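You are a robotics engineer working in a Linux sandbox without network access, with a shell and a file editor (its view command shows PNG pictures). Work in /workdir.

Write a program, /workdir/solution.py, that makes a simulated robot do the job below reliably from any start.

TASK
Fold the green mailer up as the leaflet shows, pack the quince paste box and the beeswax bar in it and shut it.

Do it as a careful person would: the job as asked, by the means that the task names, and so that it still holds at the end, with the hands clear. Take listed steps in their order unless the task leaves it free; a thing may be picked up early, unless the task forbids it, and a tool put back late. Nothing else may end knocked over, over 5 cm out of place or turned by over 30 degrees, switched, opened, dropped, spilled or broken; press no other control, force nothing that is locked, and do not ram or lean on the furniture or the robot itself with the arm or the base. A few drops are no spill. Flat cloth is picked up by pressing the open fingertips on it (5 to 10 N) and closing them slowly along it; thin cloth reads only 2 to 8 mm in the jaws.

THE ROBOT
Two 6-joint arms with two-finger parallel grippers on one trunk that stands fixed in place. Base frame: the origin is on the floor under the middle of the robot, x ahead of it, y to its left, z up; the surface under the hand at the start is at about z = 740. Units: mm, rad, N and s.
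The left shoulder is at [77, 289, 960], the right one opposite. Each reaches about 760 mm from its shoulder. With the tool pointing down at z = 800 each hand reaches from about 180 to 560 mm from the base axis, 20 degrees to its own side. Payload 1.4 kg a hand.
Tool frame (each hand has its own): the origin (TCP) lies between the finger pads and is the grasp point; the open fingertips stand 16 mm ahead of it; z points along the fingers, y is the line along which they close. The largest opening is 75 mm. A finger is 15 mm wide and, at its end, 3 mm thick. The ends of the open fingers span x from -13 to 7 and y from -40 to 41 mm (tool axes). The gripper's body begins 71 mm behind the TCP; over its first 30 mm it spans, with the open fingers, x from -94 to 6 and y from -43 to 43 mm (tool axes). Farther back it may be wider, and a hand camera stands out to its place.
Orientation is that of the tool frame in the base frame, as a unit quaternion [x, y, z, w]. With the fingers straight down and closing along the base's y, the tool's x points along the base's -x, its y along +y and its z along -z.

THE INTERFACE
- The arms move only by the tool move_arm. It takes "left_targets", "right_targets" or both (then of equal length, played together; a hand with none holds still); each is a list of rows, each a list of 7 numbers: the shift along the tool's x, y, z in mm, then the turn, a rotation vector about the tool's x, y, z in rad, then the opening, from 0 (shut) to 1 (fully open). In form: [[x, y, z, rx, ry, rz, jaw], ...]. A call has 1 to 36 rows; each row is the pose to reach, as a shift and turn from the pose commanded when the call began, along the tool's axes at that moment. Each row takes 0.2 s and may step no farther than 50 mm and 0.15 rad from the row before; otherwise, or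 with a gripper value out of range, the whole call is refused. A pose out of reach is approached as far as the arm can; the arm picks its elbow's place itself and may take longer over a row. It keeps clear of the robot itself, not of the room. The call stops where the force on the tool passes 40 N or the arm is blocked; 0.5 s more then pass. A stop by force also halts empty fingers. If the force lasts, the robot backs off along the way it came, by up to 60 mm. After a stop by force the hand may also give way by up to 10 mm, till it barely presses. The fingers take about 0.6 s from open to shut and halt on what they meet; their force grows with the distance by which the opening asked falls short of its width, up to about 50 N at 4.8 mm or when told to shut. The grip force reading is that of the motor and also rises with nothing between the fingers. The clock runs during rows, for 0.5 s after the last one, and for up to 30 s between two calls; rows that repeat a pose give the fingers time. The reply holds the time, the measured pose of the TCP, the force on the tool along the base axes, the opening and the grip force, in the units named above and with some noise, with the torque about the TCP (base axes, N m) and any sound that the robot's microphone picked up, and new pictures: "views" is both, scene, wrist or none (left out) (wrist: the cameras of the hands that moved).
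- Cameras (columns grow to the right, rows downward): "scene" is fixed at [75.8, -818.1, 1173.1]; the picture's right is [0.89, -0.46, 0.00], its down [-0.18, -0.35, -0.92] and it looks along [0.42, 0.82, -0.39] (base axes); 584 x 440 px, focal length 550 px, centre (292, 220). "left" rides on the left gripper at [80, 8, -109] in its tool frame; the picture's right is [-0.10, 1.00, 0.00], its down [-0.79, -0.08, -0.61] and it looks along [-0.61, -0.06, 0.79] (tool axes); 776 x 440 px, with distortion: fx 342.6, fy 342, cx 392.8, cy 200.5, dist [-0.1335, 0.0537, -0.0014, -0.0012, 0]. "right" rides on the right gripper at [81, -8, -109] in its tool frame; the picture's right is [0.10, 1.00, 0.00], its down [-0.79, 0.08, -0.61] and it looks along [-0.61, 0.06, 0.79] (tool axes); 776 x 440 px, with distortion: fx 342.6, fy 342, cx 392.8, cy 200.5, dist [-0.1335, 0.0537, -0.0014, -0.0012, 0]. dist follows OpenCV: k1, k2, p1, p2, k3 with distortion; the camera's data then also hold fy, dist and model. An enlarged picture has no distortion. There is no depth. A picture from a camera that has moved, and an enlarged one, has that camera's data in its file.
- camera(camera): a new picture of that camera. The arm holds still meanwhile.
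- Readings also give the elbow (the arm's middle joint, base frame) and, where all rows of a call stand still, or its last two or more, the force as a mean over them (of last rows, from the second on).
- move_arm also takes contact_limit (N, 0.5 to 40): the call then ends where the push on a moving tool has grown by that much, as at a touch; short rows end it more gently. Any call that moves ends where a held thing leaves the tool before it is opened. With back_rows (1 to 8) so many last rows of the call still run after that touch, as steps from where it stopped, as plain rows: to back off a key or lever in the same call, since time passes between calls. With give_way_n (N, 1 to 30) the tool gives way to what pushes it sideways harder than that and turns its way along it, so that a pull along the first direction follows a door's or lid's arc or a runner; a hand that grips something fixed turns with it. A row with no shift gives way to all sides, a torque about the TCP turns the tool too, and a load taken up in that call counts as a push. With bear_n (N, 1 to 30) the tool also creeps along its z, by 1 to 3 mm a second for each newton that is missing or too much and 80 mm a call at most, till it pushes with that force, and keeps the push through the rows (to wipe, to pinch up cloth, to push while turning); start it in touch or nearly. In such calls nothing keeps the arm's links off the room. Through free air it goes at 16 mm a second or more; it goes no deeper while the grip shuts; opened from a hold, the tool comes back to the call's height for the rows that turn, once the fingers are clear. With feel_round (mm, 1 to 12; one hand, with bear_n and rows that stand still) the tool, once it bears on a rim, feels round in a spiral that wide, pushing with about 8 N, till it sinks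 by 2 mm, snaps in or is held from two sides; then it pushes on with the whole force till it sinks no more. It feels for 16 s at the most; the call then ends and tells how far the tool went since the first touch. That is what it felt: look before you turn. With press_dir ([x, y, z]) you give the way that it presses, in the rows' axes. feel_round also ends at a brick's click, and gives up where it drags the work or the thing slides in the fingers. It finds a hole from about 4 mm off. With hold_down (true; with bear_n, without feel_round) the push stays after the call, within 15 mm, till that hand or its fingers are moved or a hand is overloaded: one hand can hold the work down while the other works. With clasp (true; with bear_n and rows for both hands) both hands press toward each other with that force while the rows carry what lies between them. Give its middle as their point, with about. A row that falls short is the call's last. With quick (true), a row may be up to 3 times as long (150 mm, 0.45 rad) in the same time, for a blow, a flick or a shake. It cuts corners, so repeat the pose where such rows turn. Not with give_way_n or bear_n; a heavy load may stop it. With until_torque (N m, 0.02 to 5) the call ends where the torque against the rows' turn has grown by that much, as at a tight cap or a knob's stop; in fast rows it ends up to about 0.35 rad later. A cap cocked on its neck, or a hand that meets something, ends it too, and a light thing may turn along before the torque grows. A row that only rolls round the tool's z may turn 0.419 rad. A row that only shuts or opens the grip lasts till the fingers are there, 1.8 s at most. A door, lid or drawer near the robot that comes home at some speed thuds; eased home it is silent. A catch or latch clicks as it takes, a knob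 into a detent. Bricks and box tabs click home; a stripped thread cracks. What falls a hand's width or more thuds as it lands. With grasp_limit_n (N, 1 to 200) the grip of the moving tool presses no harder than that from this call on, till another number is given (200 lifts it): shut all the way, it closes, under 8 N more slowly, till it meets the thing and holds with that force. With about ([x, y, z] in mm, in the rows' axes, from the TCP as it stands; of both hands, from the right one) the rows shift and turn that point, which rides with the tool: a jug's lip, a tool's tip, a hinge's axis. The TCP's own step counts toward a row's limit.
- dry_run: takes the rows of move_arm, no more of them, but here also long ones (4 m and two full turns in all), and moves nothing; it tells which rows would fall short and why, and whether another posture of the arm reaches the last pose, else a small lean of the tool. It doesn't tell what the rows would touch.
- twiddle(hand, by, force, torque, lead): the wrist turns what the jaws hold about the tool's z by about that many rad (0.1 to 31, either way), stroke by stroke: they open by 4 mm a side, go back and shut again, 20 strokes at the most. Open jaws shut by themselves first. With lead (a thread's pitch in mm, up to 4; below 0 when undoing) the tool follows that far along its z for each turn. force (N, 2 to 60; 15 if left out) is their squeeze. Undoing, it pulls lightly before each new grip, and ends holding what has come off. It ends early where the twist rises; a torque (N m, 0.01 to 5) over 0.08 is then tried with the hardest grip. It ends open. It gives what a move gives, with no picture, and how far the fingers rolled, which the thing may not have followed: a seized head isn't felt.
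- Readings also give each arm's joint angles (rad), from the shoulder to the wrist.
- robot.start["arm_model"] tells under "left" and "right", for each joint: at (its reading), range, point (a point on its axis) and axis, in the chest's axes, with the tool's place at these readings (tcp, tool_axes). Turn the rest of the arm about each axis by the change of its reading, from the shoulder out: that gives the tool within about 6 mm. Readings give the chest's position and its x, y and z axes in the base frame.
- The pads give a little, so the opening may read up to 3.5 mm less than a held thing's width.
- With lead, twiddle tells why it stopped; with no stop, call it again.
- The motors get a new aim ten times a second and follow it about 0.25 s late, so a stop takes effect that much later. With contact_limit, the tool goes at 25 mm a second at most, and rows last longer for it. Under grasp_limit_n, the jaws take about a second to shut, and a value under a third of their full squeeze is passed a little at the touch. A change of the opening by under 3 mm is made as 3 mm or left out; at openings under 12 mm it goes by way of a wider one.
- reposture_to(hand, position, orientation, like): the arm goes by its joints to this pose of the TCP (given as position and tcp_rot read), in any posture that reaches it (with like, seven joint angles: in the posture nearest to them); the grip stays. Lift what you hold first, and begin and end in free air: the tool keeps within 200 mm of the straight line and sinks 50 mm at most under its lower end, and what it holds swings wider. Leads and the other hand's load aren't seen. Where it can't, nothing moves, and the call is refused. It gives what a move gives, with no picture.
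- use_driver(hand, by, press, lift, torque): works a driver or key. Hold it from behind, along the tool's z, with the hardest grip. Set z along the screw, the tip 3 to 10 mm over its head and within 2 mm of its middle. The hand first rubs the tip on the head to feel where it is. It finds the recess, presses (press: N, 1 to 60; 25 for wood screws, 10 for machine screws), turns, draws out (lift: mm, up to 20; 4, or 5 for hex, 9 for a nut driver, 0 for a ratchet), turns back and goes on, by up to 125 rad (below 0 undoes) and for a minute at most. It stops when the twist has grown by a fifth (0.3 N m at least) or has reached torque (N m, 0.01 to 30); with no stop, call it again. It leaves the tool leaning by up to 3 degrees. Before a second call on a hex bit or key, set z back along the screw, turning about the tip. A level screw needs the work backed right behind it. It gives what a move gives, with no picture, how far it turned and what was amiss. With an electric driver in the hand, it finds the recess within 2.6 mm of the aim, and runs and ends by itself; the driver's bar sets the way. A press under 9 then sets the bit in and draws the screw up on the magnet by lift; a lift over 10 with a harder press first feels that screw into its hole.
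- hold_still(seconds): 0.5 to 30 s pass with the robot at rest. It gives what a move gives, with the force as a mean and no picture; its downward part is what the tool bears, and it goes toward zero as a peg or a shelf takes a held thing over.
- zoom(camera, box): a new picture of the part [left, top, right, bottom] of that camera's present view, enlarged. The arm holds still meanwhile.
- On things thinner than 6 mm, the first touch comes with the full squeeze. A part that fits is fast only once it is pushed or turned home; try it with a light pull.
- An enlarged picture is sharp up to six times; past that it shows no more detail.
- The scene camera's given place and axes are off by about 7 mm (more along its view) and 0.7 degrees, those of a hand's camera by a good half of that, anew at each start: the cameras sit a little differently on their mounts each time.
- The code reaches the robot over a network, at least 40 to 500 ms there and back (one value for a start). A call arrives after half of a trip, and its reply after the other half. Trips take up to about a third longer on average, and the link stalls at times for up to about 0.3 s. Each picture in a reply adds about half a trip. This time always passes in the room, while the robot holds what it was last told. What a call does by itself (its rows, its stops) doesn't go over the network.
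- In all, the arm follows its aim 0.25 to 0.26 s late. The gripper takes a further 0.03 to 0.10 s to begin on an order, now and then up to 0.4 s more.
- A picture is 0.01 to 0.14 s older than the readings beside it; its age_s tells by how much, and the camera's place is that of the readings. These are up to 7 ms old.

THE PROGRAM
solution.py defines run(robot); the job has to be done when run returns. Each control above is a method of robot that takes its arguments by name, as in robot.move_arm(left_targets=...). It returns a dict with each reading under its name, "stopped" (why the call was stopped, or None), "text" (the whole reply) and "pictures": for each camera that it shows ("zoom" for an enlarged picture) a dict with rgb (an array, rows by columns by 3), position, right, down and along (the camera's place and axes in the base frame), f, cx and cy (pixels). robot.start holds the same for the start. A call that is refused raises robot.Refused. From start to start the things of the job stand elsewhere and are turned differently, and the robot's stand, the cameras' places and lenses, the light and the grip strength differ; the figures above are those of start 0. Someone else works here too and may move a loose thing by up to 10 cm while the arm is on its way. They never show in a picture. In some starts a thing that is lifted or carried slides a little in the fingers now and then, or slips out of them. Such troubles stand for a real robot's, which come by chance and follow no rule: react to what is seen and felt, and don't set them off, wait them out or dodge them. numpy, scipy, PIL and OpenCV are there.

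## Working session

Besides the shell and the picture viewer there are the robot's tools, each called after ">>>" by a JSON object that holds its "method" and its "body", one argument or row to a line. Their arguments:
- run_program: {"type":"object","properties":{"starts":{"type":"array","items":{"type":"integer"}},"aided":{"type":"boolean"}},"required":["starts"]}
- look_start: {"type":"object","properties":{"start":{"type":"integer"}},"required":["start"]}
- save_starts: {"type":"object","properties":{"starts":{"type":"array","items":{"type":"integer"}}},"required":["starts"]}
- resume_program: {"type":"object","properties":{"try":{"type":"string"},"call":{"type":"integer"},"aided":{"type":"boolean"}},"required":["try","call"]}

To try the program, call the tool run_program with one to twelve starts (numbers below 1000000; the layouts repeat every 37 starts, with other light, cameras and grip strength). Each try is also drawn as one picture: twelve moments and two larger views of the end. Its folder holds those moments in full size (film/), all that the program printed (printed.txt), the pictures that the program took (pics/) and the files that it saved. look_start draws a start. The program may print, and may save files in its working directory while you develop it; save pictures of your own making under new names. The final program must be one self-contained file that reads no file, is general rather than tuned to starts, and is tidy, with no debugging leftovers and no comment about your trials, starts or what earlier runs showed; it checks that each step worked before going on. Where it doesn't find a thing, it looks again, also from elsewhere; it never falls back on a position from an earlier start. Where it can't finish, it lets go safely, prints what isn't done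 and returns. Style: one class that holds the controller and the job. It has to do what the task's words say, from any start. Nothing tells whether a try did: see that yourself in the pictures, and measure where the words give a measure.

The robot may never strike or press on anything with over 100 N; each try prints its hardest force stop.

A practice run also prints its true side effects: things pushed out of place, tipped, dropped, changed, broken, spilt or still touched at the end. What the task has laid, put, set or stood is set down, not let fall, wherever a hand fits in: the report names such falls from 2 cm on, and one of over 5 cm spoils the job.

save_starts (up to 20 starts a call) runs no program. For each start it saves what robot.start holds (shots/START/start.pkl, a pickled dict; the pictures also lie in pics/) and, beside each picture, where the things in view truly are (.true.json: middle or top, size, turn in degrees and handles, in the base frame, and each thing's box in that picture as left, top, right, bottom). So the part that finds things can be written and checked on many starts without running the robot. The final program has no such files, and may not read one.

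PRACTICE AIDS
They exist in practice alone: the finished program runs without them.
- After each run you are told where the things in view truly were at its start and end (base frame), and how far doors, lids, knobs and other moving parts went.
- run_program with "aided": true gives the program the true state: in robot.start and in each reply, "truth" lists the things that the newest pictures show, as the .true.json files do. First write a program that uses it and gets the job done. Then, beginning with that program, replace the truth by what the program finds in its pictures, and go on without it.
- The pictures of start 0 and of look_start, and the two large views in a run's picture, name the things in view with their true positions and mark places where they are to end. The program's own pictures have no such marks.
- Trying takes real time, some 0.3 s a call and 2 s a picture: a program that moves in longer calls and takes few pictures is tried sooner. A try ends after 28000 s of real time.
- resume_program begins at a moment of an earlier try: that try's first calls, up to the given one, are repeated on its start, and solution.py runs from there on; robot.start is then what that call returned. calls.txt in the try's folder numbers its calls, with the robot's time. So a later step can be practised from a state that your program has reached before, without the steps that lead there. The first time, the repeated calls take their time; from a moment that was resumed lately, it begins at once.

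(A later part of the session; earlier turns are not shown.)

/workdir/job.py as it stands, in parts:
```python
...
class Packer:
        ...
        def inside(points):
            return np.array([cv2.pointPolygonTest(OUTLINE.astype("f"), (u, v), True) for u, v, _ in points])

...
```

>>> {"method": "run_program", "body": {
  "starts": [143,145,136,132,100,101,102,103,105,107,109,110]
}}

```text
start 143: the program ran to its end; ended at 1186 s after 657 calls; force stops 0; side effects: none; picture: runs/101_start143/film.png
truly, at the start (base frame, mm): green mailer middle [368.0, 160.0, 741.0], turned 132.0 degrees; quince paste box middle [429.0, 478.0, 749.0], turned 153.0 degrees; green mailer inside top [365.0, 157.0, 743.0], turned 132.0 degrees; beeswax bar middle [469.0, -291.0, 749.0], turned 172.0 degrees; green mailer right outer wall middle [280.0, 256.0, 741.0], turned to -0.0 degrees (shut 90.0, open 0.0); green mailer right wall top middle [255.0, 283.0, 741.0], turned to 0.0 degrees (shut 90.0, open 0.0); green mailer right front ear middle [353.0, 310.0, 741.0], turned to -0.0 degrees (shut 90.0, open 0.0); green mailer right back ear middle [220.0, 188.0, 741.0], turned to 0.0 degrees (shut 90.0, open 0.0); green mailer front wall middle [435.0, 221.0, 741.0], turned to 0.0 degrees (shut 90.0, open 0.0); green mailer right inner wall middle [232.0, 309.0, 741.0], turned to 0.0 degrees (shut 90.0, open 0.0); green mailer back wall middle [300.0, 98.0, 741.0], turned to -0.0 degrees (shut 90.0, open 0.0); green mailer lid middle [234.0, 37.0, 741.0], turned to -0.0 degrees (shut 90.0, open 0.0); green mailer left outer wall middle [456.0, 63.0, 741.0], turned to -0.0 degrees (shut 90.0, open 0.0); green mailer left front ear middle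 [516.0, 131.0, 741.0], turned to -0.0 degrees (shut 90.0, open 0.0); green mailer left back ear middle [383.0, 9.0, 741.0], turned to 0.0 degrees (shut 90.0, open 0.0); green mailer left wall top middle [481.0, 36.0, 741.0], turned to 0.0 degrees (shut 90.0, open 0.0)
truly, at the end (base frame, mm): green mailer middle [402.0, 8.0, 741.0], turned -89.0 degrees; green mailer left wall top middle [400.0, 103.0, 806.0], turned to 91.4 degrees (shut 90.0, open 0.0); green mailer left outer wall middle [399.0, 106.0, 774.0], turned to 89.6 degrees (shut 90.0, open 0.0); green mailer right wall top middle [404.0, -88.0, 806.0], turned to 93.3 degrees (shut 90.0, open 0.0); green mailer left lid wing middle [401.0, 92.0, 780.0], turned to 95.3 degrees (shut 90.0, open 0.0); green mailer right outer wall middle [404.0, -91.0, 774.0], turned to 89.6 degrees (shut 90.0, open 0.0); green mailer right inner wall middle [404.0, -84.0, 774.0], turned to 86.1 degrees (shut 90.0, open 0.0); green mailer right lid wing middle [405.0, -77.0, 780.0], turned to 96.2 degrees (shut 90.0, open 0.0); green mailer lid middle [402.0, 8.0, 804.0], turned to 91.5 degrees (shut 90.0, open 0.0); green mailer front wall middle [342.0, 6.0, 774.0], turned to 89.4 degrees (shut 90.0, open 0.0); green mailer tuck flap middle [345.0, 6.0, 773.0], turned to 88.1 degrees (shut 90.0, open 0.0); green mailer back wall middle [460.0, 9.0, 774.0], turned to 90.8 degrees (shut 90.0, open 0.0)
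truly, parts that move: green mailer right outer wall turns from 90 (shut) to 0 (open) degrees: -0 at the start, -0 to 90.6 on the way, 89.6 at the end; green mailer right wall top turns from 90 (shut) to 0 (open) degrees: 0 at the start, -0.1 to 99 on the way, 93.3 at the end; green mailer right front ear turns from 90 (shut) to 0 (open) degrees: -0 at the start, -38.8 to 156 on the way, 89.5 at the end; green mailer right back ear turns from 90 (shut) to 0 (open) degrees: 0 at the start, -30.6 to 157.5 on the way, 89.5 at the end; green mailer front wall turns from 90 (shut) to 0 (open) degrees: 0 at the start, 0 to 150.9 on the way, 89.4 at the end; green mailer right inner wall turns from 90 (shut) to 0 (open) degrees: 0 at the start, -0.1 to 111.4 on the way, 86.1 at the end; green mailer back wall turns from 90 (shut) to 0 (open) degrees: -0 at the start, -0 to 148.7 on the way, 90.8 at the end; green mailer lid turns from 90 (shut) to 0 (open) degrees: -0 at the start, -33.9 to 91.5 on the way, 91.5 at the end
The mailer is folded, packed and shut.

start 145: the program ran to its end; ended at 1072 s after 686 calls; force stops 1, the hardest at 40 N; side effects: none; picture: runs/101_start145/film.png
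truly, at the start (base frame, mm): green mailer middle [511.0, -18.0, 741.0], turned 87.0 degrees; quince paste box middle [531.0, 368.0, 749.0], turned -18.0 degrees; green mailer inside top [507.0, -18.0, 743.0], turned 87.0 degrees; beeswax bar middle [452.0, -374.0, 749.0], turned -135.0 degrees; green mailer right lid wing middle [335.0, 102.0, 741.0], turned to 0.0 degrees (shut 90.0, open 0.0); green mailer left lid wing middle [323.0, -120.0, 741.0], turned to 0.0 degrees (shut 90.0, open 0.0); green mailer left back ear middle [414.0, -135.0, 741.0], turned to 0.0 degrees (shut 90.0, open 0.0); green mailer right back ear middle [427.0, 108.0, 741.0], turned to -0.0 degrees (shut 90.0, open 0.0); green mailer lid middle [330.0, -9.0, 741.0], turned to -0.0 degrees (shut 90.0, open 0.0); green mailer tuck flap middle [244.0, -4.0, 741.0], turned to -0.0 degrees (shut 90.0, open 0.0); green mailer back wall middle [419.0, -13.0, 741.0], turned to -0.0 degrees (shut 90.0, open 0.0); green mailer left outer wall middle [504.0, -149.0, 741.0], turned to -0.0 degrees (shut 90.0, open 0.0); green mailer left wall top middle [502.0, -185.0, 741.0], turned to 0.0 degrees (shut 90.0, open 0.0); green mailer right wall top middle [520.0, 148.0, 741.0], turned to 0.0 degrees (shut 90.0, open 0.0); green mailer right outer wall middle [518.0, 112.0, 741.0], turned to -0.0 degrees (shut 90.0, open 0.0); green mailer right inner wall middle [522.0, 183.0, 741.0], turned to 0.0 degrees (shut 90.0, open 0.0)
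truly, at the end (base frame, mm): green mailer middle [420.0, 9.0, 741.0], turned -90.0 degrees; green mailer left wall top middle [420.0, 104.0, 806.0], turned to 92.4 degrees (shut 90.0, open 0.0); green mailer left outer wall middle [420.0, 107.0, 774.0], turned to 89.6 degrees (shut 90.0, open 0.0); green mailer right wall top middle [420.0, -86.0, 806.0], turned to 93.3 degrees (shut 90.0, open 0.0); green mailer left inner wall middle [420.0, 100.0, 774.0], turned to 87.0 degrees (shut 90.0, open 0.0); green mailer left lid wing middle [421.0, 94.0, 780.0], turned to 94.7 degrees (shut 90.0, open 0.0); green mailer right outer wall middle [420.0, -90.0, 774.0], turned to 89.6 degrees (shut 90.0, open 0.0); green mailer right inner wall middle [420.0, -83.0, 774.0], turned to 86.0 degrees (shut 90.0, open 0.0); green mailer right lid wing middle [421.0, -76.0, 780.0], turned to 95.7 degrees (shut 90.0, open 0.0); green mailer front wall middle [361.0, 9.0, 774.0], turned to 89.5 degrees (shut 90.0, open 0.0); green mailer tuck flap middle [364.0, 9.0, 773.0], turned to 88.1 degrees (shut 90.0, open 0.0); green mailer lid middle [421.0, 9.0, 804.0], turned to 91.5 degrees (shut 90.0, open 0.0); green mailer back wall middle [479.0, 9.0, 774.0], turned to 90.8 degrees (shut 90.0, open 0.0)
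truly, parts that move: green mailer right lid wing turns from 90 (shut) to 0 (open) degrees: 0 at the start, -1.6 to 172 on the way, 95.7 at the end; green mailer left lid wing turns from 90 (shut) to 0 (open) degrees: 0 at the start, -1.5 to 172 on the way, 94.7 at the end; green mailer left back ear turns from 90 (shut) to 0 (open) degrees: 0 at the start, -31 to 153.5 on the way, 89.5 at the end; green mailer right back ear turns from 90 (shut) to 0 (open) degrees: -0 at the start, -31 to 154.9 on the way, 89.5 at the end; green mailer lid turns from 90 (shut) to 0 (open) degrees: -0 at the start, -31.9 to 91.5 on the way, 91.5 at the end; green mailer tuck flap turns from 90 (shut) to 0 (open) degrees: -0 at the start, -0.1 to 116.4 on the way, 88.1 at the end; green mailer back wall turns from 90 (shut) to 0 (open) degrees: -0 at the start, -0.1 to 148.8 on the way, 90.8 at the end; green mailer left outer wall turns from 90 (shut) to 0 (open) degrees: -0 at the start, -0.8 to 90.4 on the way, 89.6 at the end
The mailer is folded, packed and shut.

start 136: the program ran to its end; ended at 1186 s after 627 calls; force stops 1, the hardest at 40 N; side effects: none; picture: runs/101_start136/film.png
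truly, at the start (base frame, mm): green mailer middle [374.0, -72.0, 741.0], turned -52.0 degrees; quince paste box middle [362.0, 211.0, 749.0], turned 146.0 degrees; green mailer inside top [377.0, -70.0, 743.0], turned -52.0 degrees; beeswax bar middle [275.0, -393.0, 749.0], turned 151.0 degrees; green mailer left back ear middle [370.0, 79.0, 741.0], turned to 0.0 degrees (shut 90.0, open 0.0); green mailer left wall top middle [271.0, 59.0, 741.0], turned to 0.0 degrees (shut 90.0, open 0.0); green mailer left outer wall middle [293.0, 31.0, 741.0], turned to -0.0 degrees (shut 90.0, open 0.0); green mailer left inner wall middle [249.0, 86.0, 741.0], turned to 0.0 degrees (shut 90.0, open 0.0); green mailer left lid wing middle [448.0, 128.0, 741.0], turned to 0.0 degrees (shut 90.0, open 0.0); green mailer left front ear middle [228.0, -33.0, 741.0], turned to -0.0 degrees (shut 90.0, open 0.0); green mailer back wall middle [446.0, -15.0, 741.0], turned to -0.0 degrees (shut 90.0, open 0.0); green mailer lid middle [517.0, 40.0, 741.0], turned to -0.0 degrees (shut 90.0, open 0.0); green mailer right front ear middle [379.0, -223.0, 741.0], turned to -0.0 degrees (shut 90.0, open 0.0); green mailer front wall middle [303.0, -129.0, 741.0], turned to 0.0 degrees (shut 90.0, open 0.0); green mailer right outer wall middle [456.0, -175.0, 741.0], turned to -0.0 degrees (shut 90.0, open 0.0); green mailer tuck flap middle [584.0, 94.0, 741.0], turned to -0.0 degrees (shut 90.0, open 0.0)
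truly, at the end (base frame, mm): green mailer middle [436.0, 3.0, 741.0], turned -91.0 degrees; green mailer right wall top middle [435.0, -92.0, 806.0], turned to 93.1 degrees (shut 90.0, open 0.0); green mailer left wall top middle [438.0, 98.0, 806.0], turned to 93.3 degrees (shut 90.0, open 0.0); green mailer right outer wall middle [435.0, -95.0, 774.0], turned to 89.6 degrees (shut 90.0, open 0.0); green mailer left outer wall middle [438.0, 102.0, 774.0], turned to 89.6 degrees (shut 90.0, open 0.0); green mailer right inner wall middle [435.0, -88.0, 774.0], turned to 86.3 degrees (shut 90.0, open 0.0); green mailer left inner wall middle [437.0, 94.0, 774.0], turned to 86.0 degrees (shut 90.0, open 0.0); green mailer right lid wing middle [436.0, -81.0, 780.0], turned to 97.6 degrees (shut 90.0, open 0.0); green mailer left lid wing middle [438.0, 87.0, 780.0], turned to 96.7 degrees (shut 90.0, open 0.0); green mailer front wall middle [377.0, 4.0, 774.0], turned to 89.6 degrees (shut 90.0, open 0.0); green mailer tuck flap middle [380.0, 4.0, 773.0], turned to 88.1 degrees (shut 90.0, open 0.0); green mailer lid middle [437.0, 3.0, 804.0], turned to 91.5 degrees (shut 90.0, open 0.0); green mailer back wall middle [495.0, 2.0, 774.0], turned to 90.8 degrees (shut 90.0, open 0.0); leaflet middle [740.0, -232.0, 873.0], turned -100.0 degrees
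truly, parts that move: green mailer left back ear turns from 90 (shut) to 0 (open) degrees: 0 at the start, -27.8 to 153.1 on the way, 89.5 at the end; green mailer left wall top turns from 90 (shut) to 0 (open) degrees: 0 at the start, -0.1 to 98.8 on the way, 93.3 at the end; green mailer left outer wall turns from 90 (shut) to 0 (open) degrees: -0 at the start, -0 to 90.5 on the way, 89.6 at the end; green mailer left inner wall turns from 90 (shut) to 0 (open) degrees: 0 at the start, -0.1 to 109 on the way, 86 at the end; green mailer left lid wing turns from 90 (shut) to 0 (open) degrees: 0 at the start, -1.5 to 172 on the way, 96.7 at the end; green mailer left front ear turns from 90 (shut) to 0 (open) degrees: -0 at the start, -53.8 to 162.2 on the way, 89.5 at the end; green mailer back wall turns from 90 (shut) to 0 (open) degrees: -0 at the start, -0 to 147.8 on the way, 90.8 at the end; green mailer lid turns from 90 (shut) to 0 (open) degrees: -0 at the start, -33.8 to 91.5 on the way, 91.5 at the end
The mailer is folded, packed and shut.

start 132: the program ran to its end; ended at 1078 s after 655 calls; force stops 0; side effects: none; picture: runs/101_start132/film.png
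truly, at the start (base frame, mm): green mailer middle [412.0, -116.0, 741.0], turned -88.0 degrees; quince paste box middle [483.0, 173.0, 749.0], turned -89.0 degrees; green mailer inside top [416.0, -116.0, 743.0], turned -88.0 degrees; beeswax bar middle [454.0, -452.0, 749.0], turned 52.0 degrees; green mailer right inner wall middle [419.0, -318.0, 741.0], turned to 0.0 degrees (shut 90.0, open 0.0); green mailer right front ear middle [326.0, -240.0, 741.0], turned to -0.0 degrees (shut 90.0, open 0.0); green mailer left inner wall middle [404.0, 86.0, 741.0], turned to 0.0 degrees (shut 90.0, open 0.0); green mailer right wall top middle [418.0, -283.0, 741.0], turned to 0.0 degrees (shut 90.0, open 0.0); green mailer right outer wall middle [416.0, -247.0, 741.0], turned to -0.0 degrees (shut 90.0, open 0.0); green mailer left wall top middle [406.0, 51.0, 741.0], turned to 0.0 degrees (shut 90.0, open 0.0)
truly, at the end (base frame, mm): green mailer middle [430.0, -14.0, 741.0], turned -94.0 degrees; green mailer right wall top middle [423.0, -108.0, 806.0], turned to 93.4 degrees (shut 90.0, open 0.0); green mailer right outer wall middle [422.0, -112.0, 774.0], turned to 89.6 degrees (shut 90.0, open 0.0); green mailer left wall top middle [437.0, 81.0, 806.0], turned to 91.8 degrees (shut 90.0, open 0.0); green mailer right inner wall middle [423.0, -105.0, 774.0], turned to 86.0 degrees (shut 90.0, open 0.0); green mailer right lid wing middle [425.0, -98.0, 780.0], turned to 95.7 degrees (shut 90.0, open 0.0); green mailer left outer wall middle [437.0, 85.0, 774.0], turned to 89.6 degrees (shut 90.0, open 0.0); green mailer left inner wall middle [436.0, 78.0, 774.0], turned to 87.6 degrees (shut 90.0, open 0.0); green mailer left lid wing middle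 [437.0, 72.0, 780.0], turned to 93.9 degrees (shut 90.0, open 0.0); green mailer lid middle [430.0, -14.0, 804.0], turned to 91.5 degrees (shut 90.0, open 0.0); green mailer front wall middle [371.0, -9.0, 774.0], turned to 89.6 degrees (shut 90.0, open 0.0); green mailer tuck flap middle [374.0, -9.0, 773.0], turned to 88.1 degrees (shut 90.0, open 0.0); green mailer back wall middle [488.0, -18.0, 774.0], turned to 90.8 degrees (shut 90.0, open 0.0)
truly, parts that move: green mailer right inner wall turns from 90 (shut) to 0 (open) degrees: 0 at the start, -0.1 to 111.8 on the way, 86 at the end; green mailer right front ear turns from 90 (shut) to 0 (open) degrees: -0 at the start, -29.4 to 156.5 on the way, 89.5 at the end; green mailer left inner wall turns from 90 (shut) to 0 (open) degrees: 0 at the start, -0.1 to 110.2 on the way, 87.6 at the end; green mailer right wall top turns from 90 (shut) to 0 (open) degrees: 0 at the start, -1.5 to 99.3 on the way, 93.4 at the end; green mailer right outer wall turns from 90 (shut) to 0 (open) degrees: -0 at the start, -0 to 90.5 on the way, 89.6 at the end; green mailer left wall top turns from 90 (shut) to 0 (open) degrees: 0 at the start, -0.1 to 98.2 on the way, 91.8 at the end; green mailer front wall turns from 90 (shut) to 0 (open) degrees: 0 at the start, 0 to 148.7 on the way, 89.6 at the end; green mailer left front ear turns from 90 (shut) to 0 (open) degrees: -0 at the start, -29.4 to 161.5 on the way, 89.5 at the end
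The mailer is folded, packed and shut.

start 100: the program ran to its end; ended at 922 s after 627 calls; force stops 0; side effects: none; picture: runs/101_start100/film.png
truly, at the start (base frame, mm): green mailer middle [395.0, -143.0, 741.0], turned -118.0 degrees; quince paste box middle [387.0, 218.0, 749.0], turned -7.0 degrees; green mailer inside top [398.0, -145.0, 743.0], turned -118.0 degrees; beeswax bar middle [403.0, -444.0, 749.0], turned -153.0 degrees; green mailer right inner wall middle [298.0, -320.0, 741.0], turned to 0.0 degrees (shut 90.0, open 0.0); green mailer right wall top middle [315.0, -289.0, 741.0], turned to 0.0 degrees (shut 90.0, open 0.0); green mailer left front ear middle [373.0, 7.0, 741.0], turned to -0.0 degrees (shut 90.0, open 0.0); green mailer right outer wall middle [332.0, -258.0, 741.0], turned to -0.0 degrees (shut 90.0, open 0.0); green mailer right back ear middle [416.0, -292.0, 741.0], turned to 0.0 degrees (shut 90.0, open 0.0); green mailer front wall middle [314.0, -99.0, 741.0], turned to 0.0 degrees (shut 90.0, open 0.0); green mailer right front ear middle [258.0, -206.0, 741.0], turned to -0.0 degrees (shut 90.0, open 0.0); green mailer right lid wing middle [502.0, -327.0, 741.0], turned to 0.0 degrees (shut 90.0, open 0.0); green mailer left outer wall middle [457.0, -27.0, 741.0], turned to -0.0 degrees (shut 90.0, open 0.0); green mailer left wall top middle [474.0, 4.0, 741.0], turned to 0.0 degrees (shut 90.0, open 0.0); green mailer left inner wall middle [491.0, 35.0, 741.0], turned to 0.0 degrees (shut 90.0, open 0.0); green mailer back wall middle [475.0, -186.0, 741.0], turned to -0.0 degrees (shut 90.0, open 0.0)
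truly, at the end (base frame, mm): green mailer middle [424.0, -20.0, 741.0], turned -93.0 degrees; green mailer right wall top middle [418.0, -115.0, 806.0], turned to 93.8 degrees (shut 90.0, open 0.0); green mailer right outer wall middle [418.0, -118.0, 774.0], turned to 89.6 degrees (shut 90.0, open 0.0); green mailer right inner wall middle [418.0, -111.0, 774.0], turned to 85.6 degrees (shut 90.0, open 0.0); green mailer right lid wing middle [420.0, -104.0, 780.0], turned to 95.2 degrees (shut 90.0, open 0.0); green mailer left wall top middle [429.0, 75.0, 806.0], turned to 92.8 degrees (shut 90.0, open 0.0); green mailer left outer wall middle [429.0, 79.0, 774.0], turned to 89.6 degrees (shut 90.0, open 0.0); green mailer left inner wall middle [429.0, 72.0, 774.0], turned to 86.6 degrees (shut 90.0, open 0.0); green mailer left lid wing middle [429.0, 65.0, 780.0], turned to 94.2 degrees (shut 90.0, open 0.0); green mailer lid middle [424.0, -20.0, 804.0], turned to 91.5 degrees (shut 90.0, open 0.0); green mailer front wall middle [364.0, -16.0, 774.0], turned to 89.4 degrees (shut 90.0, open 0.0); green mailer tuck flap middle [367.0, -16.0, 773.0], turned to 88.1 degrees (shut 90.0, open 0.0); green mailer back wall middle [482.0, -23.0, 774.0], turned to 90.8 degrees (shut 90.0, open 0.0)
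truly, parts that move: green mailer right inner wall turns from 90 (shut) to 0 (open) degrees: 0 at the start, -0.1 to 107.2 on the way, 85.6 at the end; green mailer right wall top turns from 90 (shut) to 0 (open) degrees: 0 at the start, -0.1 to 99.2 on the way, 93.8 at the end; green mailer left front ear turns from 90 (shut) to 0 (open) degrees: -0 at the start, -30 to 156 on the way, 89.5 at the end; green mailer right outer wall turns from 90 (shut) to 0 (open) degrees: -0 at the start, -0 to 90.5 on the way, 89.6 at the end; green mailer right back ear turns from 90 (shut) to 0 (open) degrees: 0 at the start, -28.1 to 157.4 on the way, 89.5 at the end; green mailer front wall turns from 90 (shut) to 0 (open) degrees: 0 at the start, 0 to 148.9 on the way, 89.4 at the end; green mailer right front ear turns from 90 (shut) to 0 (open) degrees: -0 at the start, -30 to 156 on the way, 89.5 at the end; green mailer right lid wing turns from 90 (shut) to 0 (open) degrees: 0 at the start, -1.6 to 172 on the way, 95.2 at the end
The mailer is folded, packed and shut.

start 101: the program ran to its end; ended at 1125 s after 675 calls; force stops 1, the hardest at 40 N; side effects: none; picture: runs/101_start101/film.png
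truly, at the start (base frame, mm): green mailer middle [394.0, 27.0, 741.0], turned -96.0 degrees; quince paste box middle [481.0, 328.0, 749.0], turned 121.0 degrees; green mailer inside top [398.0, 26.0, 743.0], turned -96.0 degrees; beeswax bar middle [504.0, -317.0, 749.0], turned 33.0 degrees; green mailer left outer wall middle [407.0, 157.0, 741.0], turned to -0.0 degrees (shut 90.0, open 0.0); green mailer left wall top middle [411.0, 193.0, 741.0], turned to 0.0 degrees (shut 90.0, open 0.0); green mailer left front ear middle [316.0, 156.0, 741.0], turned to -0.0 degrees (shut 90.0, open 0.0); green mailer left inner wall middle [414.0, 228.0, 741.0], turned to 0.0 degrees (shut 90.0, open 0.0); green mailer left back ear middle [496.0, 138.0, 741.0], turned to 0.0 degrees (shut 90.0, open 0.0); green mailer front wall middle [303.0, 36.0, 741.0], turned to 0.0 degrees (shut 90.0, open 0.0); green mailer right front ear middle [292.0, -85.0, 741.0], turned to -0.0 degrees (shut 90.0, open 0.0); green mailer back wall middle [485.0, 17.0, 741.0], turned to -0.0 degrees (shut 90.0, open 0.0); green mailer right wall top middle [377.0, -139.0, 741.0], turned to 0.0 degrees (shut 90.0, open 0.0); green mailer right outer wall middle [381.0, -104.0, 741.0], turned to -0.0 degrees (shut 90.0, open 0.0); green mailer right inner wall middle [373.0, -174.0, 741.0], turned to 0.0 degrees (shut 90.0, open 0.0); green mailer left lid wing middle [586.0, 119.0, 741.0], turned to 0.0 degrees (shut 90.0, open 0.0)
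truly, at the end (base frame, mm): green mailer middle [432.0, -7.0, 741.0], turned -87.0 degrees; green mailer right wall top middle [437.0, -102.0, 806.0], turned to 93.9 degrees (shut 90.0, open 0.0); green mailer right outer wall middle [437.0, -106.0, 774.0], turned to 89.6 degrees (shut 90.0, open 0.0); green mailer right inner wall middle [437.0, -98.0, 774.0], turned to 85.5 degrees (shut 90.0, open 0.0); green mailer right lid wing middle [437.0, -91.0, 780.0], turned to 96.1 degrees (shut 90.0, open 0.0); green mailer left wall top middle [426.0, 88.0, 806.0], turned to 91.8 degrees (shut 90.0, open 0.0); green mailer left outer wall middle [426.0, 91.0, 774.0], turned to 89.6 degrees (shut 90.0, open 0.0); green mailer left inner wall middle [426.0, 84.0, 774.0], turned to 87.5 degrees (shut 90.0, open 0.0); green mailer left lid wing middle [428.0, 78.0, 780.0], turned to 95.1 degrees (shut 90.0, open 0.0); green mailer front wall middle [372.0, -10.0, 774.0], turned to 89.4 degrees (shut 90.0, open 0.0); green mailer tuck flap middle [375.0, -10.0, 773.0], turned to 88.1 degrees (shut 90.0, open 0.0); green mailer lid middle [432.0, -7.0, 804.0], turned to 91.5 degrees (shut 90.0, open 0.0); green mailer back wall middle [490.0, -4.0, 774.0], turned to 90.8 degrees (shut 90.0, open 0.0)
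truly, parts that move: green mailer left outer wall turns from 90 (shut) to 0 (open) degrees: -0 at the start, -0 to 90.5 on the way, 89.6 at the end; green mailer left wall top turns from 90 (shut) to 0 (open) degrees: 0 at the start, -0.7 to 94.3 on the way, 91.8 at the end; green mailer left front ear turns from 90 (shut) to 0 (open) degrees: -0 at the start, -29.1 to 156.4 on the way, 89.5 at the end; green mailer left inner wall turns from 90 (shut) to 0 (open) degrees: 0 at the start, -0.7 to 111.8 on the way, 87.5 at the end; green mailer left back ear turns from 90 (shut) to 0 (open) degrees: 0 at the start, -24.7 to 150.4 on the way, 89.5 at the end; green mailer front wall turns from 90 (shut) to 0 (open) degrees: 0 at the start, 0 to 148.6 on the way, 89.4 at the end; green mailer right front ear turns from 90 (shut) to 0 (open) degrees: -0 at the start, -29.1 to 156.3 on the way, 89.5 at the end; green mailer back wall turns from 90 (shut) to 0 (open) degrees: -0 at the start, -0.1 to 146.6 on the way, 90.8 at the end
The mailer is folded, packed and shut.

start 102: the program ran to its end; ended at 1038 s after 669 calls; force stops 6, the hardest at 77 N; side effects: none; picture: runs/101_start102/film.png
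truly, at the start (base frame, mm): green mailer middle [397.0, -87.0, 741.0], turned -97.0 degrees; quince paste box middle [375.0, 256.0, 749.0], turned 142.0 degrees; green mailer inside top [401.0, -87.0, 743.0], turned -97.0 degrees; beeswax bar middle [241.0, -319.0, 749.0], turned -173.0 degrees; green mailer left front ear middle [322.0, 44.0, 741.0], turned to -0.0 degrees (shut 90.0, open 0.0); green mailer front wall middle [307.0, -77.0, 741.0], turned to 0.0 degrees (shut 90.0, open 0.0); green mailer right front ear middle [294.0, -197.0, 741.0], turned to -0.0 degrees (shut 90.0, open 0.0); green mailer right outer wall middle [382.0, -217.0, 741.0], turned to -0.0 degrees (shut 90.0, open 0.0); green mailer left outer wall middle [412.0, 43.0, 741.0], turned to -0.0 degrees (shut 90.0, open 0.0); green mailer right wall top middle [378.0, -253.0, 741.0], turned to 0.0 degrees (shut 90.0, open 0.0); green mailer left wall top middle [416.0, 79.0, 741.0], turned to 0.0 degrees (shut 90.0, open 0.0); green mailer right inner wall middle [374.0, -288.0, 741.0], turned to 0.0 degrees (shut 90.0, open 0.0); green mailer left inner wall middle [420.0, 114.0, 741.0], turned to 0.0 degrees (shut 90.0, open 0.0); green mailer right back ear middle [473.0, -218.0, 741.0], turned to 0.0 degrees (shut 90.0, open 0.0); green mailer back wall middle [488.0, -98.0, 741.0], turned to -0.0 degrees (shut 90.0, open 0.0); green mailer left back ear middle [501.0, 23.0, 741.0], turned to 0.0 degrees (shut 90.0, open 0.0)
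truly, at the end (base frame, mm): green mailer middle [427.0, 10.0, 741.0], turned -89.0 degrees; green mailer left wall top middle [425.0, 105.0, 806.0], turned to 93.6 degrees (shut 90.0, open 0.0); green mailer right wall top middle [429.0, -85.0, 806.0], turned to 93.2 degrees (shut 90.0, open 0.0); green mailer left outer wall middle [425.0, 108.0, 774.0], turned to 89.6 degrees (shut 90.0, open 0.0); green mailer left inner wall middle [425.0, 101.0, 774.0], turned to 85.7 degrees (shut 90.0, open 0.0); green mailer left lid wing middle [426.0, 95.0, 780.0], turned to 93.8 degrees (shut 90.0, open 0.0); green mailer right outer wall middle [429.0, -89.0, 774.0], turned to 89.6 degrees (shut 90.0, open 0.0); green mailer right inner wall middle [429.0, -82.0, 774.0], turned to 86.1 degrees (shut 90.0, open 0.0); green mailer right lid wing middle [430.0, -75.0, 780.0], turned to 95.7 degrees (shut 90.0, open 0.0); green mailer lid middle [427.0, 10.0, 804.0], turned to 91.5 degrees (shut 90.0, open 0.0); green mailer front wall middle [367.0, 8.0, 774.0], turned to 89.4 degrees (shut 90.0, open 0.0); green mailer tuck flap middle [371.0, 9.0, 773.0], turned to 88.1 degrees (shut 90.0, open 0.0); green mailer back wall middle [485.0, 11.0, 774.0], turned to 90.8 degrees (shut 90.0, open 0.0)
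truly, parts that move: green mailer left front ear turns from 90 (shut) to 0 (open) degrees: -0 at the start, -32 to 156.2 on the way, 89.5 at the end; green mailer front wall turns from 90 (shut) to 0 (open) degrees: 0 at the start, 0 to 149.3 on the way, 89.4 at the end; green mailer right front ear turns from 90 (shut) to 0 (open) degrees: -0 at the start, -32 to 156.1 on the way, 89.5 at the end; green mailer right outer wall turns from 90 (shut) to 0 (open) degrees: -0 at the start, -0 to 90.4 on the way, 89.6 at the end; green mailer left outer wall turns from 90 (shut) to 0 (open) degrees: -0 at the start, -0 to 90.4 on the way, 89.6 at the end; green mailer right wall top turns from 90 (shut) to 0 (open) degrees: 0 at the start, -0.7 to 99.4 on the way, 93.2 at the end; green mailer left wall top turns from 90 (shut) to 0 (open) degrees: 0 at the start, -0.2 to 99.4 on the way, 93.6 at the end; green mailer right inner wall turns from 90 (shut) to 0 (open) degrees: 0 at the start, -0.3 to 110.5 on the way, 86.1 at the end
The mailer is folded, packed and shut.

start 103: the program ran to its end; ended at 1193 s after 640 calls; force stops 1, the hardest at 40 N; side effects: none; picture: runs/101_start103/film.png
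truly, at the start (base frame, mm): green mailer middle [422.0, 54.0, 741.0], turned -102.0 degrees; quince paste box middle [570.0, 286.0, 749.0], turned 78.0 degrees; green mailer inside top [426.0, 53.0, 743.0], turned -102.0 degrees; beeswax bar middle [517.0, -262.0, 749.0], turned -137.0 degrees; green mailer right front ear middle [309.0, -46.0, 741.0], turned to -0.0 degrees (shut 90.0, open 0.0); green mailer right wall top middle [387.0, -109.0, 741.0], turned to 0.0 degrees (shut 90.0, open 0.0); green mailer right outer wall middle [395.0, -74.0, 741.0], turned to -0.0 degrees (shut 90.0, open 0.0); green mailer right inner wall middle [380.0, -144.0, 741.0], turned to 0.0 degrees (shut 90.0, open 0.0); green mailer front wall middle [333.0, 73.0, 741.0], turned to 0.0 degrees (shut 90.0, open 0.0); green mailer right back ear middle [485.0, -83.0, 741.0], turned to 0.0 degrees (shut 90.0, open 0.0); green mailer back wall middle [512.0, 35.0, 741.0], turned to -0.0 degrees (shut 90.0, open 0.0); green mailer left front ear middle [359.0, 191.0, 741.0], turned to -0.0 degrees (shut 90.0, open 0.0); green mailer left inner wall middle [464.0, 252.0, 741.0], turned to 0.0 degrees (shut 90.0, open 0.0); green mailer right lid wing middle [577.0, -92.0, 741.0], turned to 0.0 degrees (shut 90.0, open 0.0); green mailer left outer wall middle [449.0, 182.0, 741.0], turned to -0.0 degrees (shut 90.0, open 0.0); green mailer left wall top middle [456.0, 217.0, 741.0], turned to 0.0 degrees (shut 90.0, open 0.0)
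truly, at the end (base frame, mm): green mailer middle [439.0, 10.0, 741.0], turned -88.0 degrees; green mailer left wall top middle [436.0, 105.0, 806.0], turned to 91.8 degrees (shut 90.0, open 0.0); green mailer right wall top middle [441.0, -85.0, 806.0], turned to 93.5 degrees (shut 90.0, open 0.0); green mailer left outer wall middle [436.0, 109.0, 774.0], turned to 89.6 degrees (shut 90.0, open 0.0); green mailer right outer wall middle [442.0, -88.0, 774.0], turned to 89.6 degrees (shut 90.0, open 0.0); green mailer left inner wall middle [436.0, 102.0, 774.0], turned to 87.6 degrees (shut 90.0, open 0.0); green mailer left lid wing middle [437.0, 95.0, 780.0], turned to 95.4 degrees (shut 90.0, open 0.0); green mailer right inner wall middle [441.0, -81.0, 774.0], turned to 85.9 degrees (shut 90.0, open 0.0); green mailer right lid wing middle [442.0, -74.0, 780.0], turned to 95.4 degrees (shut 90.0, open 0.0); green mailer front wall middle [379.0, 9.0, 774.0], turned to 89.5 degrees (shut 90.0, open 0.0); green mailer tuck flap middle [383.0, 9.0, 773.0], turned to 88.1 degrees (shut 90.0, open 0.0); green mailer lid middle [439.0, 10.0, 804.0], turned to 91.5 degrees (shut 90.0, open 0.0); green mailer back wall middle [497.0, 12.0, 774.0], turned to 90.8 degrees (shut 90.0, open 0.0)
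truly, parts that move: green mailer right front ear turns from 90 (shut) to 0 (open) degrees: -0 at the start, -27.8 to 154.5 on the way, 89.5 at the end; green mailer right wall top turns from 90 (shut) to 0 (open) degrees: 0 at the start, -1.7 to 99.2 on the way, 93.5 at the end; green mailer right outer wall turns from 90 (shut) to 0 (open) degrees: -0 at the start, -0 to 90.4 on the way, 89.6 at the end; green mailer right inner wall turns from 90 (shut) to 0 (open) degrees: 0 at the start, -0.1 to 105.6 on the way, 85.9 at the end; green mailer front wall turns from 90 (shut) to 0 (open) degrees: 0 at the start, 0 to 148.2 on the way, 89.5 at the end; green mailer right back ear turns from 90 (shut) to 0 (open) degrees: 0 at the start, -33.5 to 152.5 on the way, 89.5 at the end; green mailer back wall turns from 90 (shut) to 0 (open) degrees: -0 at the start, -0 to 149.4 on the way, 90.8 at the end; green mailer left front ear turns from 90 (shut) to 0 (open) degrees: -0 at the start, -27.8 to 158.4 on the way, 89.5 at the end
The mailer is folded, packed and shut.

start 105: the program ran to its end; ended at 1106 s after 754 calls; force stops 2, the hardest at 40 N; side effects: none; picture: runs/101_start105/film.png
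truly, at the start (base frame, mm): green mailer middle [461.0, 33.0, 741.0], turned -95.0 degrees; quince paste box middle [419.0, 341.0, 749.0], turned 157.0 degrees; green mailer inside top [465.0, 33.0, 743.0], turned -95.0 degrees; beeswax bar middle [490.0, -290.0, 749.0], turned -55.0 degrees; green mailer left front ear middle [380.0, 161.0, 741.0], turned to -0.0 degrees (shut 90.0, open 0.0); green mailer front wall middle [370.0, 41.0, 741.0], turned to 0.0 degrees (shut 90.0, open 0.0); green mailer left outer wall middle [471.0, 164.0, 741.0], turned to -0.0 degrees (shut 90.0, open 0.0); green mailer left wall top middle [474.0, 200.0, 741.0], turned to 0.0 degrees (shut 90.0, open 0.0); green mailer left inner wall middle [477.0, 235.0, 741.0], turned to 0.0 degrees (shut 90.0, open 0.0); green mailer right front ear middle [361.0, -80.0, 741.0], turned to -0.0 degrees (shut 90.0, open 0.0); green mailer left back ear middle [560.0, 147.0, 741.0], turned to 0.0 degrees (shut 90.0, open 0.0); green mailer back wall middle [552.0, 26.0, 741.0], turned to -0.0 degrees (shut 90.0, open 0.0); green mailer right outer wall middle [450.0, -97.0, 741.0], turned to -0.0 degrees (shut 90.0, open 0.0); green mailer right wall top middle [447.0, -133.0, 741.0], turned to 0.0 degrees (shut 90.0, open 0.0); green mailer right back ear middle [541.0, -94.0, 741.0], turned to 0.0 degrees (shut 90.0, open 0.0); green mailer right inner wall middle [445.0, -168.0, 741.0], turned to 0.0 degrees (shut 90.0, open 0.0)
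truly, at the end (base frame, mm): green mailer middle [421.0, -5.0, 741.0], turned -91.0 degrees; green mailer right wall top middle [420.0, -100.0, 806.0], turned to 93.4 degrees (shut 90.0, open 0.0); green mailer left wall top middle [421.0, 90.0, 806.0], turned to 91.9 degrees (shut 90.0, open 0.0); green mailer right outer wall middle [420.0, -103.0, 774.0], turned to 89.6 degrees (shut 90.0, open 0.0); green mailer left outer wall middle [421.0, 94.0, 774.0], turned to 89.6 degrees (shut 90.0, open 0.0); green mailer right inner wall middle [420.0, -96.0, 774.0], turned to 86.0 degrees (shut 90.0, open 0.0); green mailer left inner wall middle [421.0, 87.0, 774.0], turned to 87.5 degrees (shut 90.0, open 0.0); green mailer right lid wing middle [421.0, -90.0, 780.0], turned to 95.0 degrees (shut 90.0, open 0.0); green mailer left lid wing middle [422.0, 80.0, 780.0], turned to 94.5 degrees (shut 90.0, open 0.0); green mailer lid middle [421.0, -5.0, 804.0], turned to 91.5 degrees (shut 90.0, open 0.0); green mailer front wall middle [361.0, -4.0, 774.0], turned to 89.4 degrees (shut 90.0, open 0.0); green mailer tuck flap middle [364.0, -4.0, 773.0], turned to 88.1 degrees (shut 90.0, open 0.0); green mailer back wall middle [479.0, -5.0, 774.0], turned to 90.8 degrees (shut 90.0, open 0.0)
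truly, parts that move: green mailer left front ear turns from 90 (shut) to 0 (open) degrees: -0 at the start, -40.8 to 152.4 on the way, 89.5 at the end; green mailer front wall turns from 90 (shut) to 0 (open) degrees: 0 at the start, 0 to 151.4 on the way, 89.4 at the end; green mailer left outer wall turns from 90 (shut) to 0 (open) degrees: -0 at the start, -0 to 90.4 on the way, 89.6 at the end; green mailer left wall top turns from 90 (shut) to 0 (open) degrees: 0 at the start, -0.4 to 98.1 on the way, 91.9 at the end; green mailer left inner wall turns from 90 (shut) to 0 (open) degrees: 0 at the start, -0.1 to 111.9 on the way, 87.5 at the end; green mailer right front ear turns from 90 (shut) to 0 (open) degrees: -0 at the start, -40.8 to 156.2 on the way, 89.5 at the end; green mailer left back ear turns from 90 (shut) to 0 (open) degrees: 0 at the start, -25.2 to 152.4 on the way, 89.5 at the end; green mailer back wall turns from 90 (shut) to 0 (open) degrees: -0 at the start, -0.1 to 146.7 on the way, 90.8 at the end
The mailer is folded, packed and shut.

start 107: the program ran to its end; ended at 982 s after 620 calls; force stops 1, the hardest at 40 N; side effects: none; picture: runs/101_start107/film.png
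truly, at the start (base frame, mm): green mailer middle [388.0, 37.0, 741.0], turned -10.0 degrees; quince paste box middle [261.0, 297.0, 749.0], turned 24.0 degrees; green mailer inside top [389.0, 41.0, 743.0], turned -10.0 degrees; beeswax bar middle [286.0, -159.0, 749.0], turned -17.0 degrees; green mailer left front ear middle [254.0, -31.0, 741.0], turned to -0.0 degrees (shut 90.0, open 0.0); green mailer left lid wing middle [309.0, 235.0, 741.0], turned to 0.0 degrees (shut 90.0, open 0.0); green mailer left back ear middle [284.0, 147.0, 741.0], turned to 0.0 degrees (shut 90.0, open 0.0); green mailer lid middle [419.0, 216.0, 741.0], turned to -0.0 degrees (shut 90.0, open 0.0); green mailer back wall middle [404.0, 128.0, 741.0], turned to -0.0 degrees (shut 90.0, open 0.0); green mailer front wall middle [373.0, -53.0, 741.0], turned to 0.0 degrees (shut 90.0, open 0.0); green mailer left outer wall middle [259.0, 59.0, 741.0], turned to -0.0 degrees (shut 90.0, open 0.0); green mailer left wall top middle [224.0, 65.0, 741.0], turned to 0.0 degrees (shut 90.0, open 0.0); green mailer left inner wall middle [189.0, 71.0, 741.0], turned to 0.0 degrees (shut 90.0, open 0.0); green mailer tuck flap middle [433.0, 301.0, 741.0], turned to -0.0 degrees (shut 90.0, open 0.0); green mailer right lid wing middle [529.0, 198.0, 741.0], turned to 0.0 degrees (shut 90.0, open 0.0); green mailer right back ear middle [523.0, 106.0, 741.0], turned to 0.0 degrees (shut 90.0, open 0.0)
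truly, at the end (base frame, mm): green mailer middle [420.0, -3.0, 741.0], turned -88.0 degrees; green mailer right wall top middle [424.0, -98.0, 806.0], turned to 93.4 degrees (shut 90.0, open 0.0); green mailer right outer wall middle [424.0, -101.0, 774.0], turned to 89.6 degrees (shut 90.0, open 0.0); green mailer right inner wall middle [424.0, -94.0, 774.0], turned to 85.9 degrees (shut 90.0, open 0.0); green mailer left wall top middle [417.0, 93.0, 806.0], turned to 92.5 degrees (shut 90.0, open 0.0); green mailer right lid wing middle [425.0, -87.0, 780.0], turned to 95.6 degrees (shut 90.0, open 0.0); green mailer left outer wall middle [417.0, 96.0, 774.0], turned to 89.6 degrees (shut 90.0, open 0.0); green mailer left inner wall middle [417.0, 89.0, 774.0], turned to 86.9 degrees (shut 90.0, open 0.0); green mailer left lid wing middle [418.0, 83.0, 780.0], turned to 93.9 degrees (shut 90.0, open 0.0); green mailer front wall middle [361.0, -5.0, 774.0], turned to 89.4 degrees (shut 90.0, open 0.0); green mailer tuck flap middle [364.0, -5.0, 773.0], turned to 88.1 degrees (shut 90.0, open 0.0); green mailer lid middle [421.0, -3.0, 804.0], turned to 91.5 degrees (shut 90.0, open 0.0); green mailer back wall middle [479.0, 0.0, 774.0], turned to 90.8 degrees (shut 90.0, open 0.0)
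truly, parts that move: green mailer left front ear turns from 90 (shut) to 0 (open) degrees: -0 at the start, -33.9 to 154.1 on the way, 89.5 at the end; green mailer left lid wing turns from 90 (shut) to 0 (open) degrees: 0 at the start, -1.6 to 172 on the way, 93.9 at the end; green mailer left back ear turns from 90 (shut) to 0 (open) degrees: 0 at the start, -50.2 to 156.2 on the way, 89.5 at the end; green mailer lid turns from 90 (shut) to 0 (open) degrees: -0 at the start, -36.5 to 91.5 on the way, 91.5 at the end; green mailer back wall turns from 90 (shut) to 0 (open) degrees: -0 at the start, -0 to 153.6 on the way, 90.8 at the end; green mailer front wall turns from 90 (shut) to 0 (open) degrees: 0 at the start, 0 to 149.7 on the way, 89.4 at the end; green mailer left outer wall turns from 90 (shut) to 0 (open) degrees: -0 at the start, -0 to 90.4 on the way, 89.6 at the end; green mailer left wall top turns from 90 (shut) to 0 (open) degrees: 0 at the start, -0.2 to 99.3 on the way, 92.5 at the end
The mailer is folded, packed and shut.

start 109: the program ran to its end; ended at 1043 s after 643 calls; force stops 1, the hardest at 40 N; side effects: none; picture: runs/101_start109/film.png
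truly, at the start (base frame, mm): green mailer middle [452.0, -136.0, 741.0], turned -99.0 degrees; quince paste box middle [365.0, 231.0, 749.0], turned 100.0 degrees; green mailer inside top [456.0, -136.0, 743.0], turned -99.0 degrees; beeswax bar middle [655.0, -393.0, 749.0], turned -139.0 degrees; green mailer left front ear middle [383.0, -1.0, 741.0], turned to -0.0 degrees (shut 90.0, open 0.0); green mailer front wall middle [362.0, -121.0, 741.0], turned to 0.0 degrees (shut 90.0, open 0.0); green mailer left outer wall middle [473.0, -6.0, 741.0], turned to -0.0 degrees (shut 90.0, open 0.0); green mailer left wall top middle [479.0, 29.0, 741.0], turned to 0.0 degrees (shut 90.0, open 0.0); green mailer left inner wall middle [485.0, 64.0, 741.0], turned to 0.0 degrees (shut 90.0, open 0.0); green mailer right inner wall middle [419.0, -335.0, 741.0], turned to 0.0 degrees (shut 90.0, open 0.0); green mailer right front ear middle [343.0, -241.0, 741.0], turned to -0.0 degrees (shut 90.0, open 0.0); green mailer left back ear middle [561.0, -30.0, 741.0], turned to 0.0 degrees (shut 90.0, open 0.0); green mailer right wall top middle [425.0, -300.0, 741.0], turned to 0.0 degrees (shut 90.0, open 0.0); green mailer back wall middle [542.0, -150.0, 741.0], turned to -0.0 degrees (shut 90.0, open 0.0); green mailer right outer wall middle [431.0, -265.0, 741.0], turned to -0.0 degrees (shut 90.0, open 0.0); green mailer left lid wing middle [650.0, -55.0, 741.0], turned to 0.0 degrees (shut 90.0, open 0.0)
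truly, at the end (base frame, mm): green mailer middle [422.0, 1.0, 741.0], turned -89.0 degrees; green mailer left wall top middle [420.0, 97.0, 806.0], turned to 92.0 degrees (shut 90.0, open 0.0); green mailer right wall top middle [423.0, -94.0, 806.0], turned to 93.3 degrees (shut 90.0, open 0.0); green mailer left outer wall middle [420.0, 100.0, 774.0], turned to 89.6 degrees (shut 90.0, open 0.0); green mailer right outer wall middle [423.0, -97.0, 774.0], turned to 89.6 degrees (shut 90.0, open 0.0); green mailer left inner wall middle [420.0, 93.0, 774.0], turned to 87.4 degrees (shut 90.0, open 0.0); green mailer right inner wall middle [423.0, -90.0, 774.0], turned to 86.1 degrees (shut 90.0, open 0.0); green mailer left lid wing middle [421.0, 86.0, 780.0], turned to 95.1 degrees (shut 90.0, open 0.0); green mailer right lid wing middle [424.0, -83.0, 780.0], turned to 95.9 degrees (shut 90.0, open 0.0); green mailer lid middle [422.0, 1.0, 804.0], turned to 91.5 degrees (shut 90.0, open 0.0); green mailer front wall middle [362.0, 0.0, 774.0], turned to 89.4 degrees (shut 90.0, open 0.0); green mailer tuck flap middle [366.0, 0.0, 773.0], turned to 88.1 degrees (shut 90.0, open 0.0); green mailer back wall middle [480.0, 2.0, 774.0], turned to 90.8 degrees (shut 90.0, open 0.0)
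truly, parts that move: green mailer left front ear turns from 90 (shut) to 0 (open) degrees: -0 at the start, -30.1 to 158.1 on the way, 89.5 at the end; green mailer front wall turns from 90 (shut) to 0 (open) degrees: 0 at the start, 0 to 148.9 on the way, 89.4 at the end; green mailer left outer wall turns from 90 (shut) to 0 (open) degrees: -0 at the start, -0 to 90.4 on the way, 89.6 at the end; green mailer left wall top turns from 90 (shut) to 0 (open) degrees: 0 at the start, -1.4 to 98.2 on the way, 92 at the end; green mailer left inner wall turns from 90 (shut) to 0 (open) degrees: 0 at the start, -0.1 to 110.6 on the way, 87.4 at the end; green mailer right inner wall turns from 90 (shut) to 0 (open) degrees: 0 at the start, -0.1 to 110.8 on the way, 86.1 at the end; green mailer right front ear turns from 90 (shut) to 0 (open) degrees: -0 at the start, -30.1 to 157 on the way, 89.5 at the end; green mailer left back ear turns from 90 (shut) to 0 (open) degrees: 0 at the start, -32.7 to 154.2 on the way, 89.5 at the end
The mailer is folded, packed and shut.

start 110: the program ran to its end; ended at 1051 s after 630 calls; force stops 0; side effects: none; picture: runs/101_start110/film.png
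truly, at the start (base frame, mm): green mailer middle [460.0, 86.0, 741.0], turned -71.0 degrees; quince paste box middle [546.0, 409.0, 749.0], turned 42.0 degrees; green mailer inside top [464.0, 87.0, 743.0], turned -71.0 degrees; beeswax bar middle [473.0, -302.0, 749.0], turned -75.0 degrees; green mailer left front ear middle [335.0, 171.0, 741.0], turned to -0.0 degrees (shut 90.0, open 0.0); green mailer left outer wall middle [418.0, 210.0, 741.0], turned to -0.0 degrees (shut 90.0, open 0.0); green mailer left wall top middle [406.0, 244.0, 741.0], turned to 0.0 degrees (shut 90.0, open 0.0); green mailer left inner wall middle [395.0, 277.0, 741.0], turned to 0.0 degrees (shut 90.0, open 0.0); green mailer front wall middle [374.0, 56.0, 741.0], turned to 0.0 degrees (shut 90.0, open 0.0); green mailer left back ear middle [506.0, 230.0, 741.0], turned to 0.0 degrees (shut 90.0, open 0.0); green mailer back wall middle [547.0, 115.0, 741.0], turned to -0.0 degrees (shut 90.0, open 0.0); green mailer right front ear middle [414.0, -58.0, 741.0], turned to -0.0 degrees (shut 90.0, open 0.0); green mailer left lid wing middle [596.0, 250.0, 741.0], turned to 0.0 degrees (shut 90.0, open 0.0); green mailer right outer wall middle [502.0, -38.0, 741.0], turned to -0.0 degrees (shut 90.0, open 0.0); green mailer lid middle [632.0, 145.0, 741.0], turned to -0.0 degrees (shut 90.0, open 0.0); green mailer right back ear middle [585.0, 0.0, 741.0], turned to 0.0 degrees (shut 90.0, open 0.0)
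truly, at the end (base frame, mm): green mailer middle [434.0, 10.0, 741.0], turned -91.0 degrees; green mailer left wall top middle [436.0, 105.0, 806.0], turned to 92.7 degrees (shut 90.0, open 0.0); green mailer right wall top middle [432.0, -85.0, 806.0], turned to 93.5 degrees (shut 90.0, open 0.0); green mailer left outer wall middle [436.0, 108.0, 774.0], turned to 89.6 degrees (shut 90.0, open 0.0); green mailer right outer wall middle [432.0, -89.0, 774.0], turned to 89.6 degrees (shut 90.0, open 0.0); green mailer left inner wall middle [436.0, 101.0, 774.0], turned to 86.6 degrees (shut 90.0, open 0.0); green mailer right inner wall middle [432.0, -81.0, 774.0], turned to 85.9 degrees (shut 90.0, open 0.0); green mailer left lid wing middle [437.0, 95.0, 780.0], turned to 94.2 degrees (shut 90.0, open 0.0); green mailer right lid wing middle [433.0, -75.0, 780.0], turned to 95.4 degrees (shut 90.0, open 0.0); green mailer front wall middle [375.0, 11.0, 774.0], turned to 89.4 degrees (shut 90.0, open 0.0); green mailer tuck flap middle [378.0, 11.0, 773.0], turned to 88.1 degrees (shut 90.0, open 0.0); green mailer lid middle [435.0, 10.0, 804.0], turned to 91.5 degrees (shut 90.0, open 0.0); green mailer back wall middle [492.0, 9.0, 774.0], turned to 90.8 degrees (shut 90.0, open 0.0)
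truly, parts that move: green mailer left front ear turns from 90 (shut) to 0 (open) degrees: -0 at the start, -48.2 to 155.6 on the way, 89.5 at the end; green mailer left outer wall turns from 90 (shut) to 0 (open) degrees: -0 at the start, -0 to 90.5 on the way, 89.6 at the end; green mailer left wall top turns from 90 (shut) to 0 (open) degrees: 0 at the start, -0.1 to 94.9 on the way, 92.7 at the end; green mailer left inner wall turns from 90 (shut) to 0 (open) degrees: 0 at the start, -0.1 to 112.7 on the way, 86.6 at the end; green mailer front wall turns from 90 (shut) to 0 (open) degrees: 0 at the start, 0 to 153.4 on the way, 89.4 at the end; green mailer left back ear turns from 90 (shut) to 0 (open) degrees: 0 at the start, -29.7 to 157.3 on the way, 89.5 at the end; green mailer back wall turns from 90 (shut) to 0 (open) degrees: -0 at the start, -0 to 148.6 on the way, 90.8 at the end; green mailer right front ear turns from 90 (shut) to 0 (open) degrees: -0 at the start, -48.2 to 161.8 on the way, 89.5 at the end
The mailer is folded, packed and shut.
```

```bash
cd /workdir && python - <<'EOF'
import glob
from PIL import Image, ImageDraw
S=[143,145,136,132,100,101,102,103,105,107,109,110]
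out=Image.new('RGB',(4*330,3*250))
for i,s in enumerate(S):
    fs=sorted(glob.glob(f'runs/101_start{s}/pics/*.png'))
    im=Image.open(fs[-7]).convert('RGB').crop((60,20,456,320)).resize((330,250)); ImageDraw.Draw(im).text((4,4),f'{s} {fs[-7].split("/")[-1]}',fill='yellow')
    out.paste(im,(330*(i%4),250*(i//4)))
out.save('/tmp/inside.png')
EOF
for s in 102 107; do echo "== $s"; awk '$4=="camera"{printf "%s ",$1} $4=="hold_still"{printf "[%s] ",$1}' runs/101_start$s/calls.txt; echo; done; awk '{print $4}' runs/101_start102/calls.txt | sort | uniq -c; awk 'NF>4' runs/101_start102/calls.txt | head; cat runs/101_start102/printed.txt
```

```text
== 102
3 4 7 8 11 12 15 16 18 28 39 40 48 49 57 58 66 67 70 71 74 75 78 79 82 83 85 86 105 122 130 [153] 155 156 158 159 162 163 177 178 180 181 [196] [206] 209 224 225 [240] [250] 253 268 269 291 302 [325] 334 358 359 361 362 379 [402] 411 435 436 439 440 454 455 457 464 465 467 468 477 480 481 483 490 491 493 494 503 506 507 510 511 520 538 539 541 542 550 [561] 570 571 573 574 582 [593] 602 603 606 607 621 622 629 [651] [653] 656 657 [662] [664] 667 668 
== 107
3 4 7 8 11 12 15 16 18 28 39 40 48 49 51 52 65 82 90 [113] 115 116 118 119 122 123 137 138 140 141 [156] [166] 169 184 185 [200] [210] 213 228 229 251 262 [285] 294 318 319 321 322 335 [358] 367 391 392 395 396 410 411 413 420 421 423 424 433 436 437 439 441 450 453 454 456 463 464 466 467 476 479 480 483 484 493 511 512 514 515 523 [534] 543 544 546 547 555 [566] 575 576 583 [602] [604] 607 608 [613] [615] 618 619 
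    102 camera
     13 hold_still
    554 move_arm
The mailer is folded, packed and shut.
```

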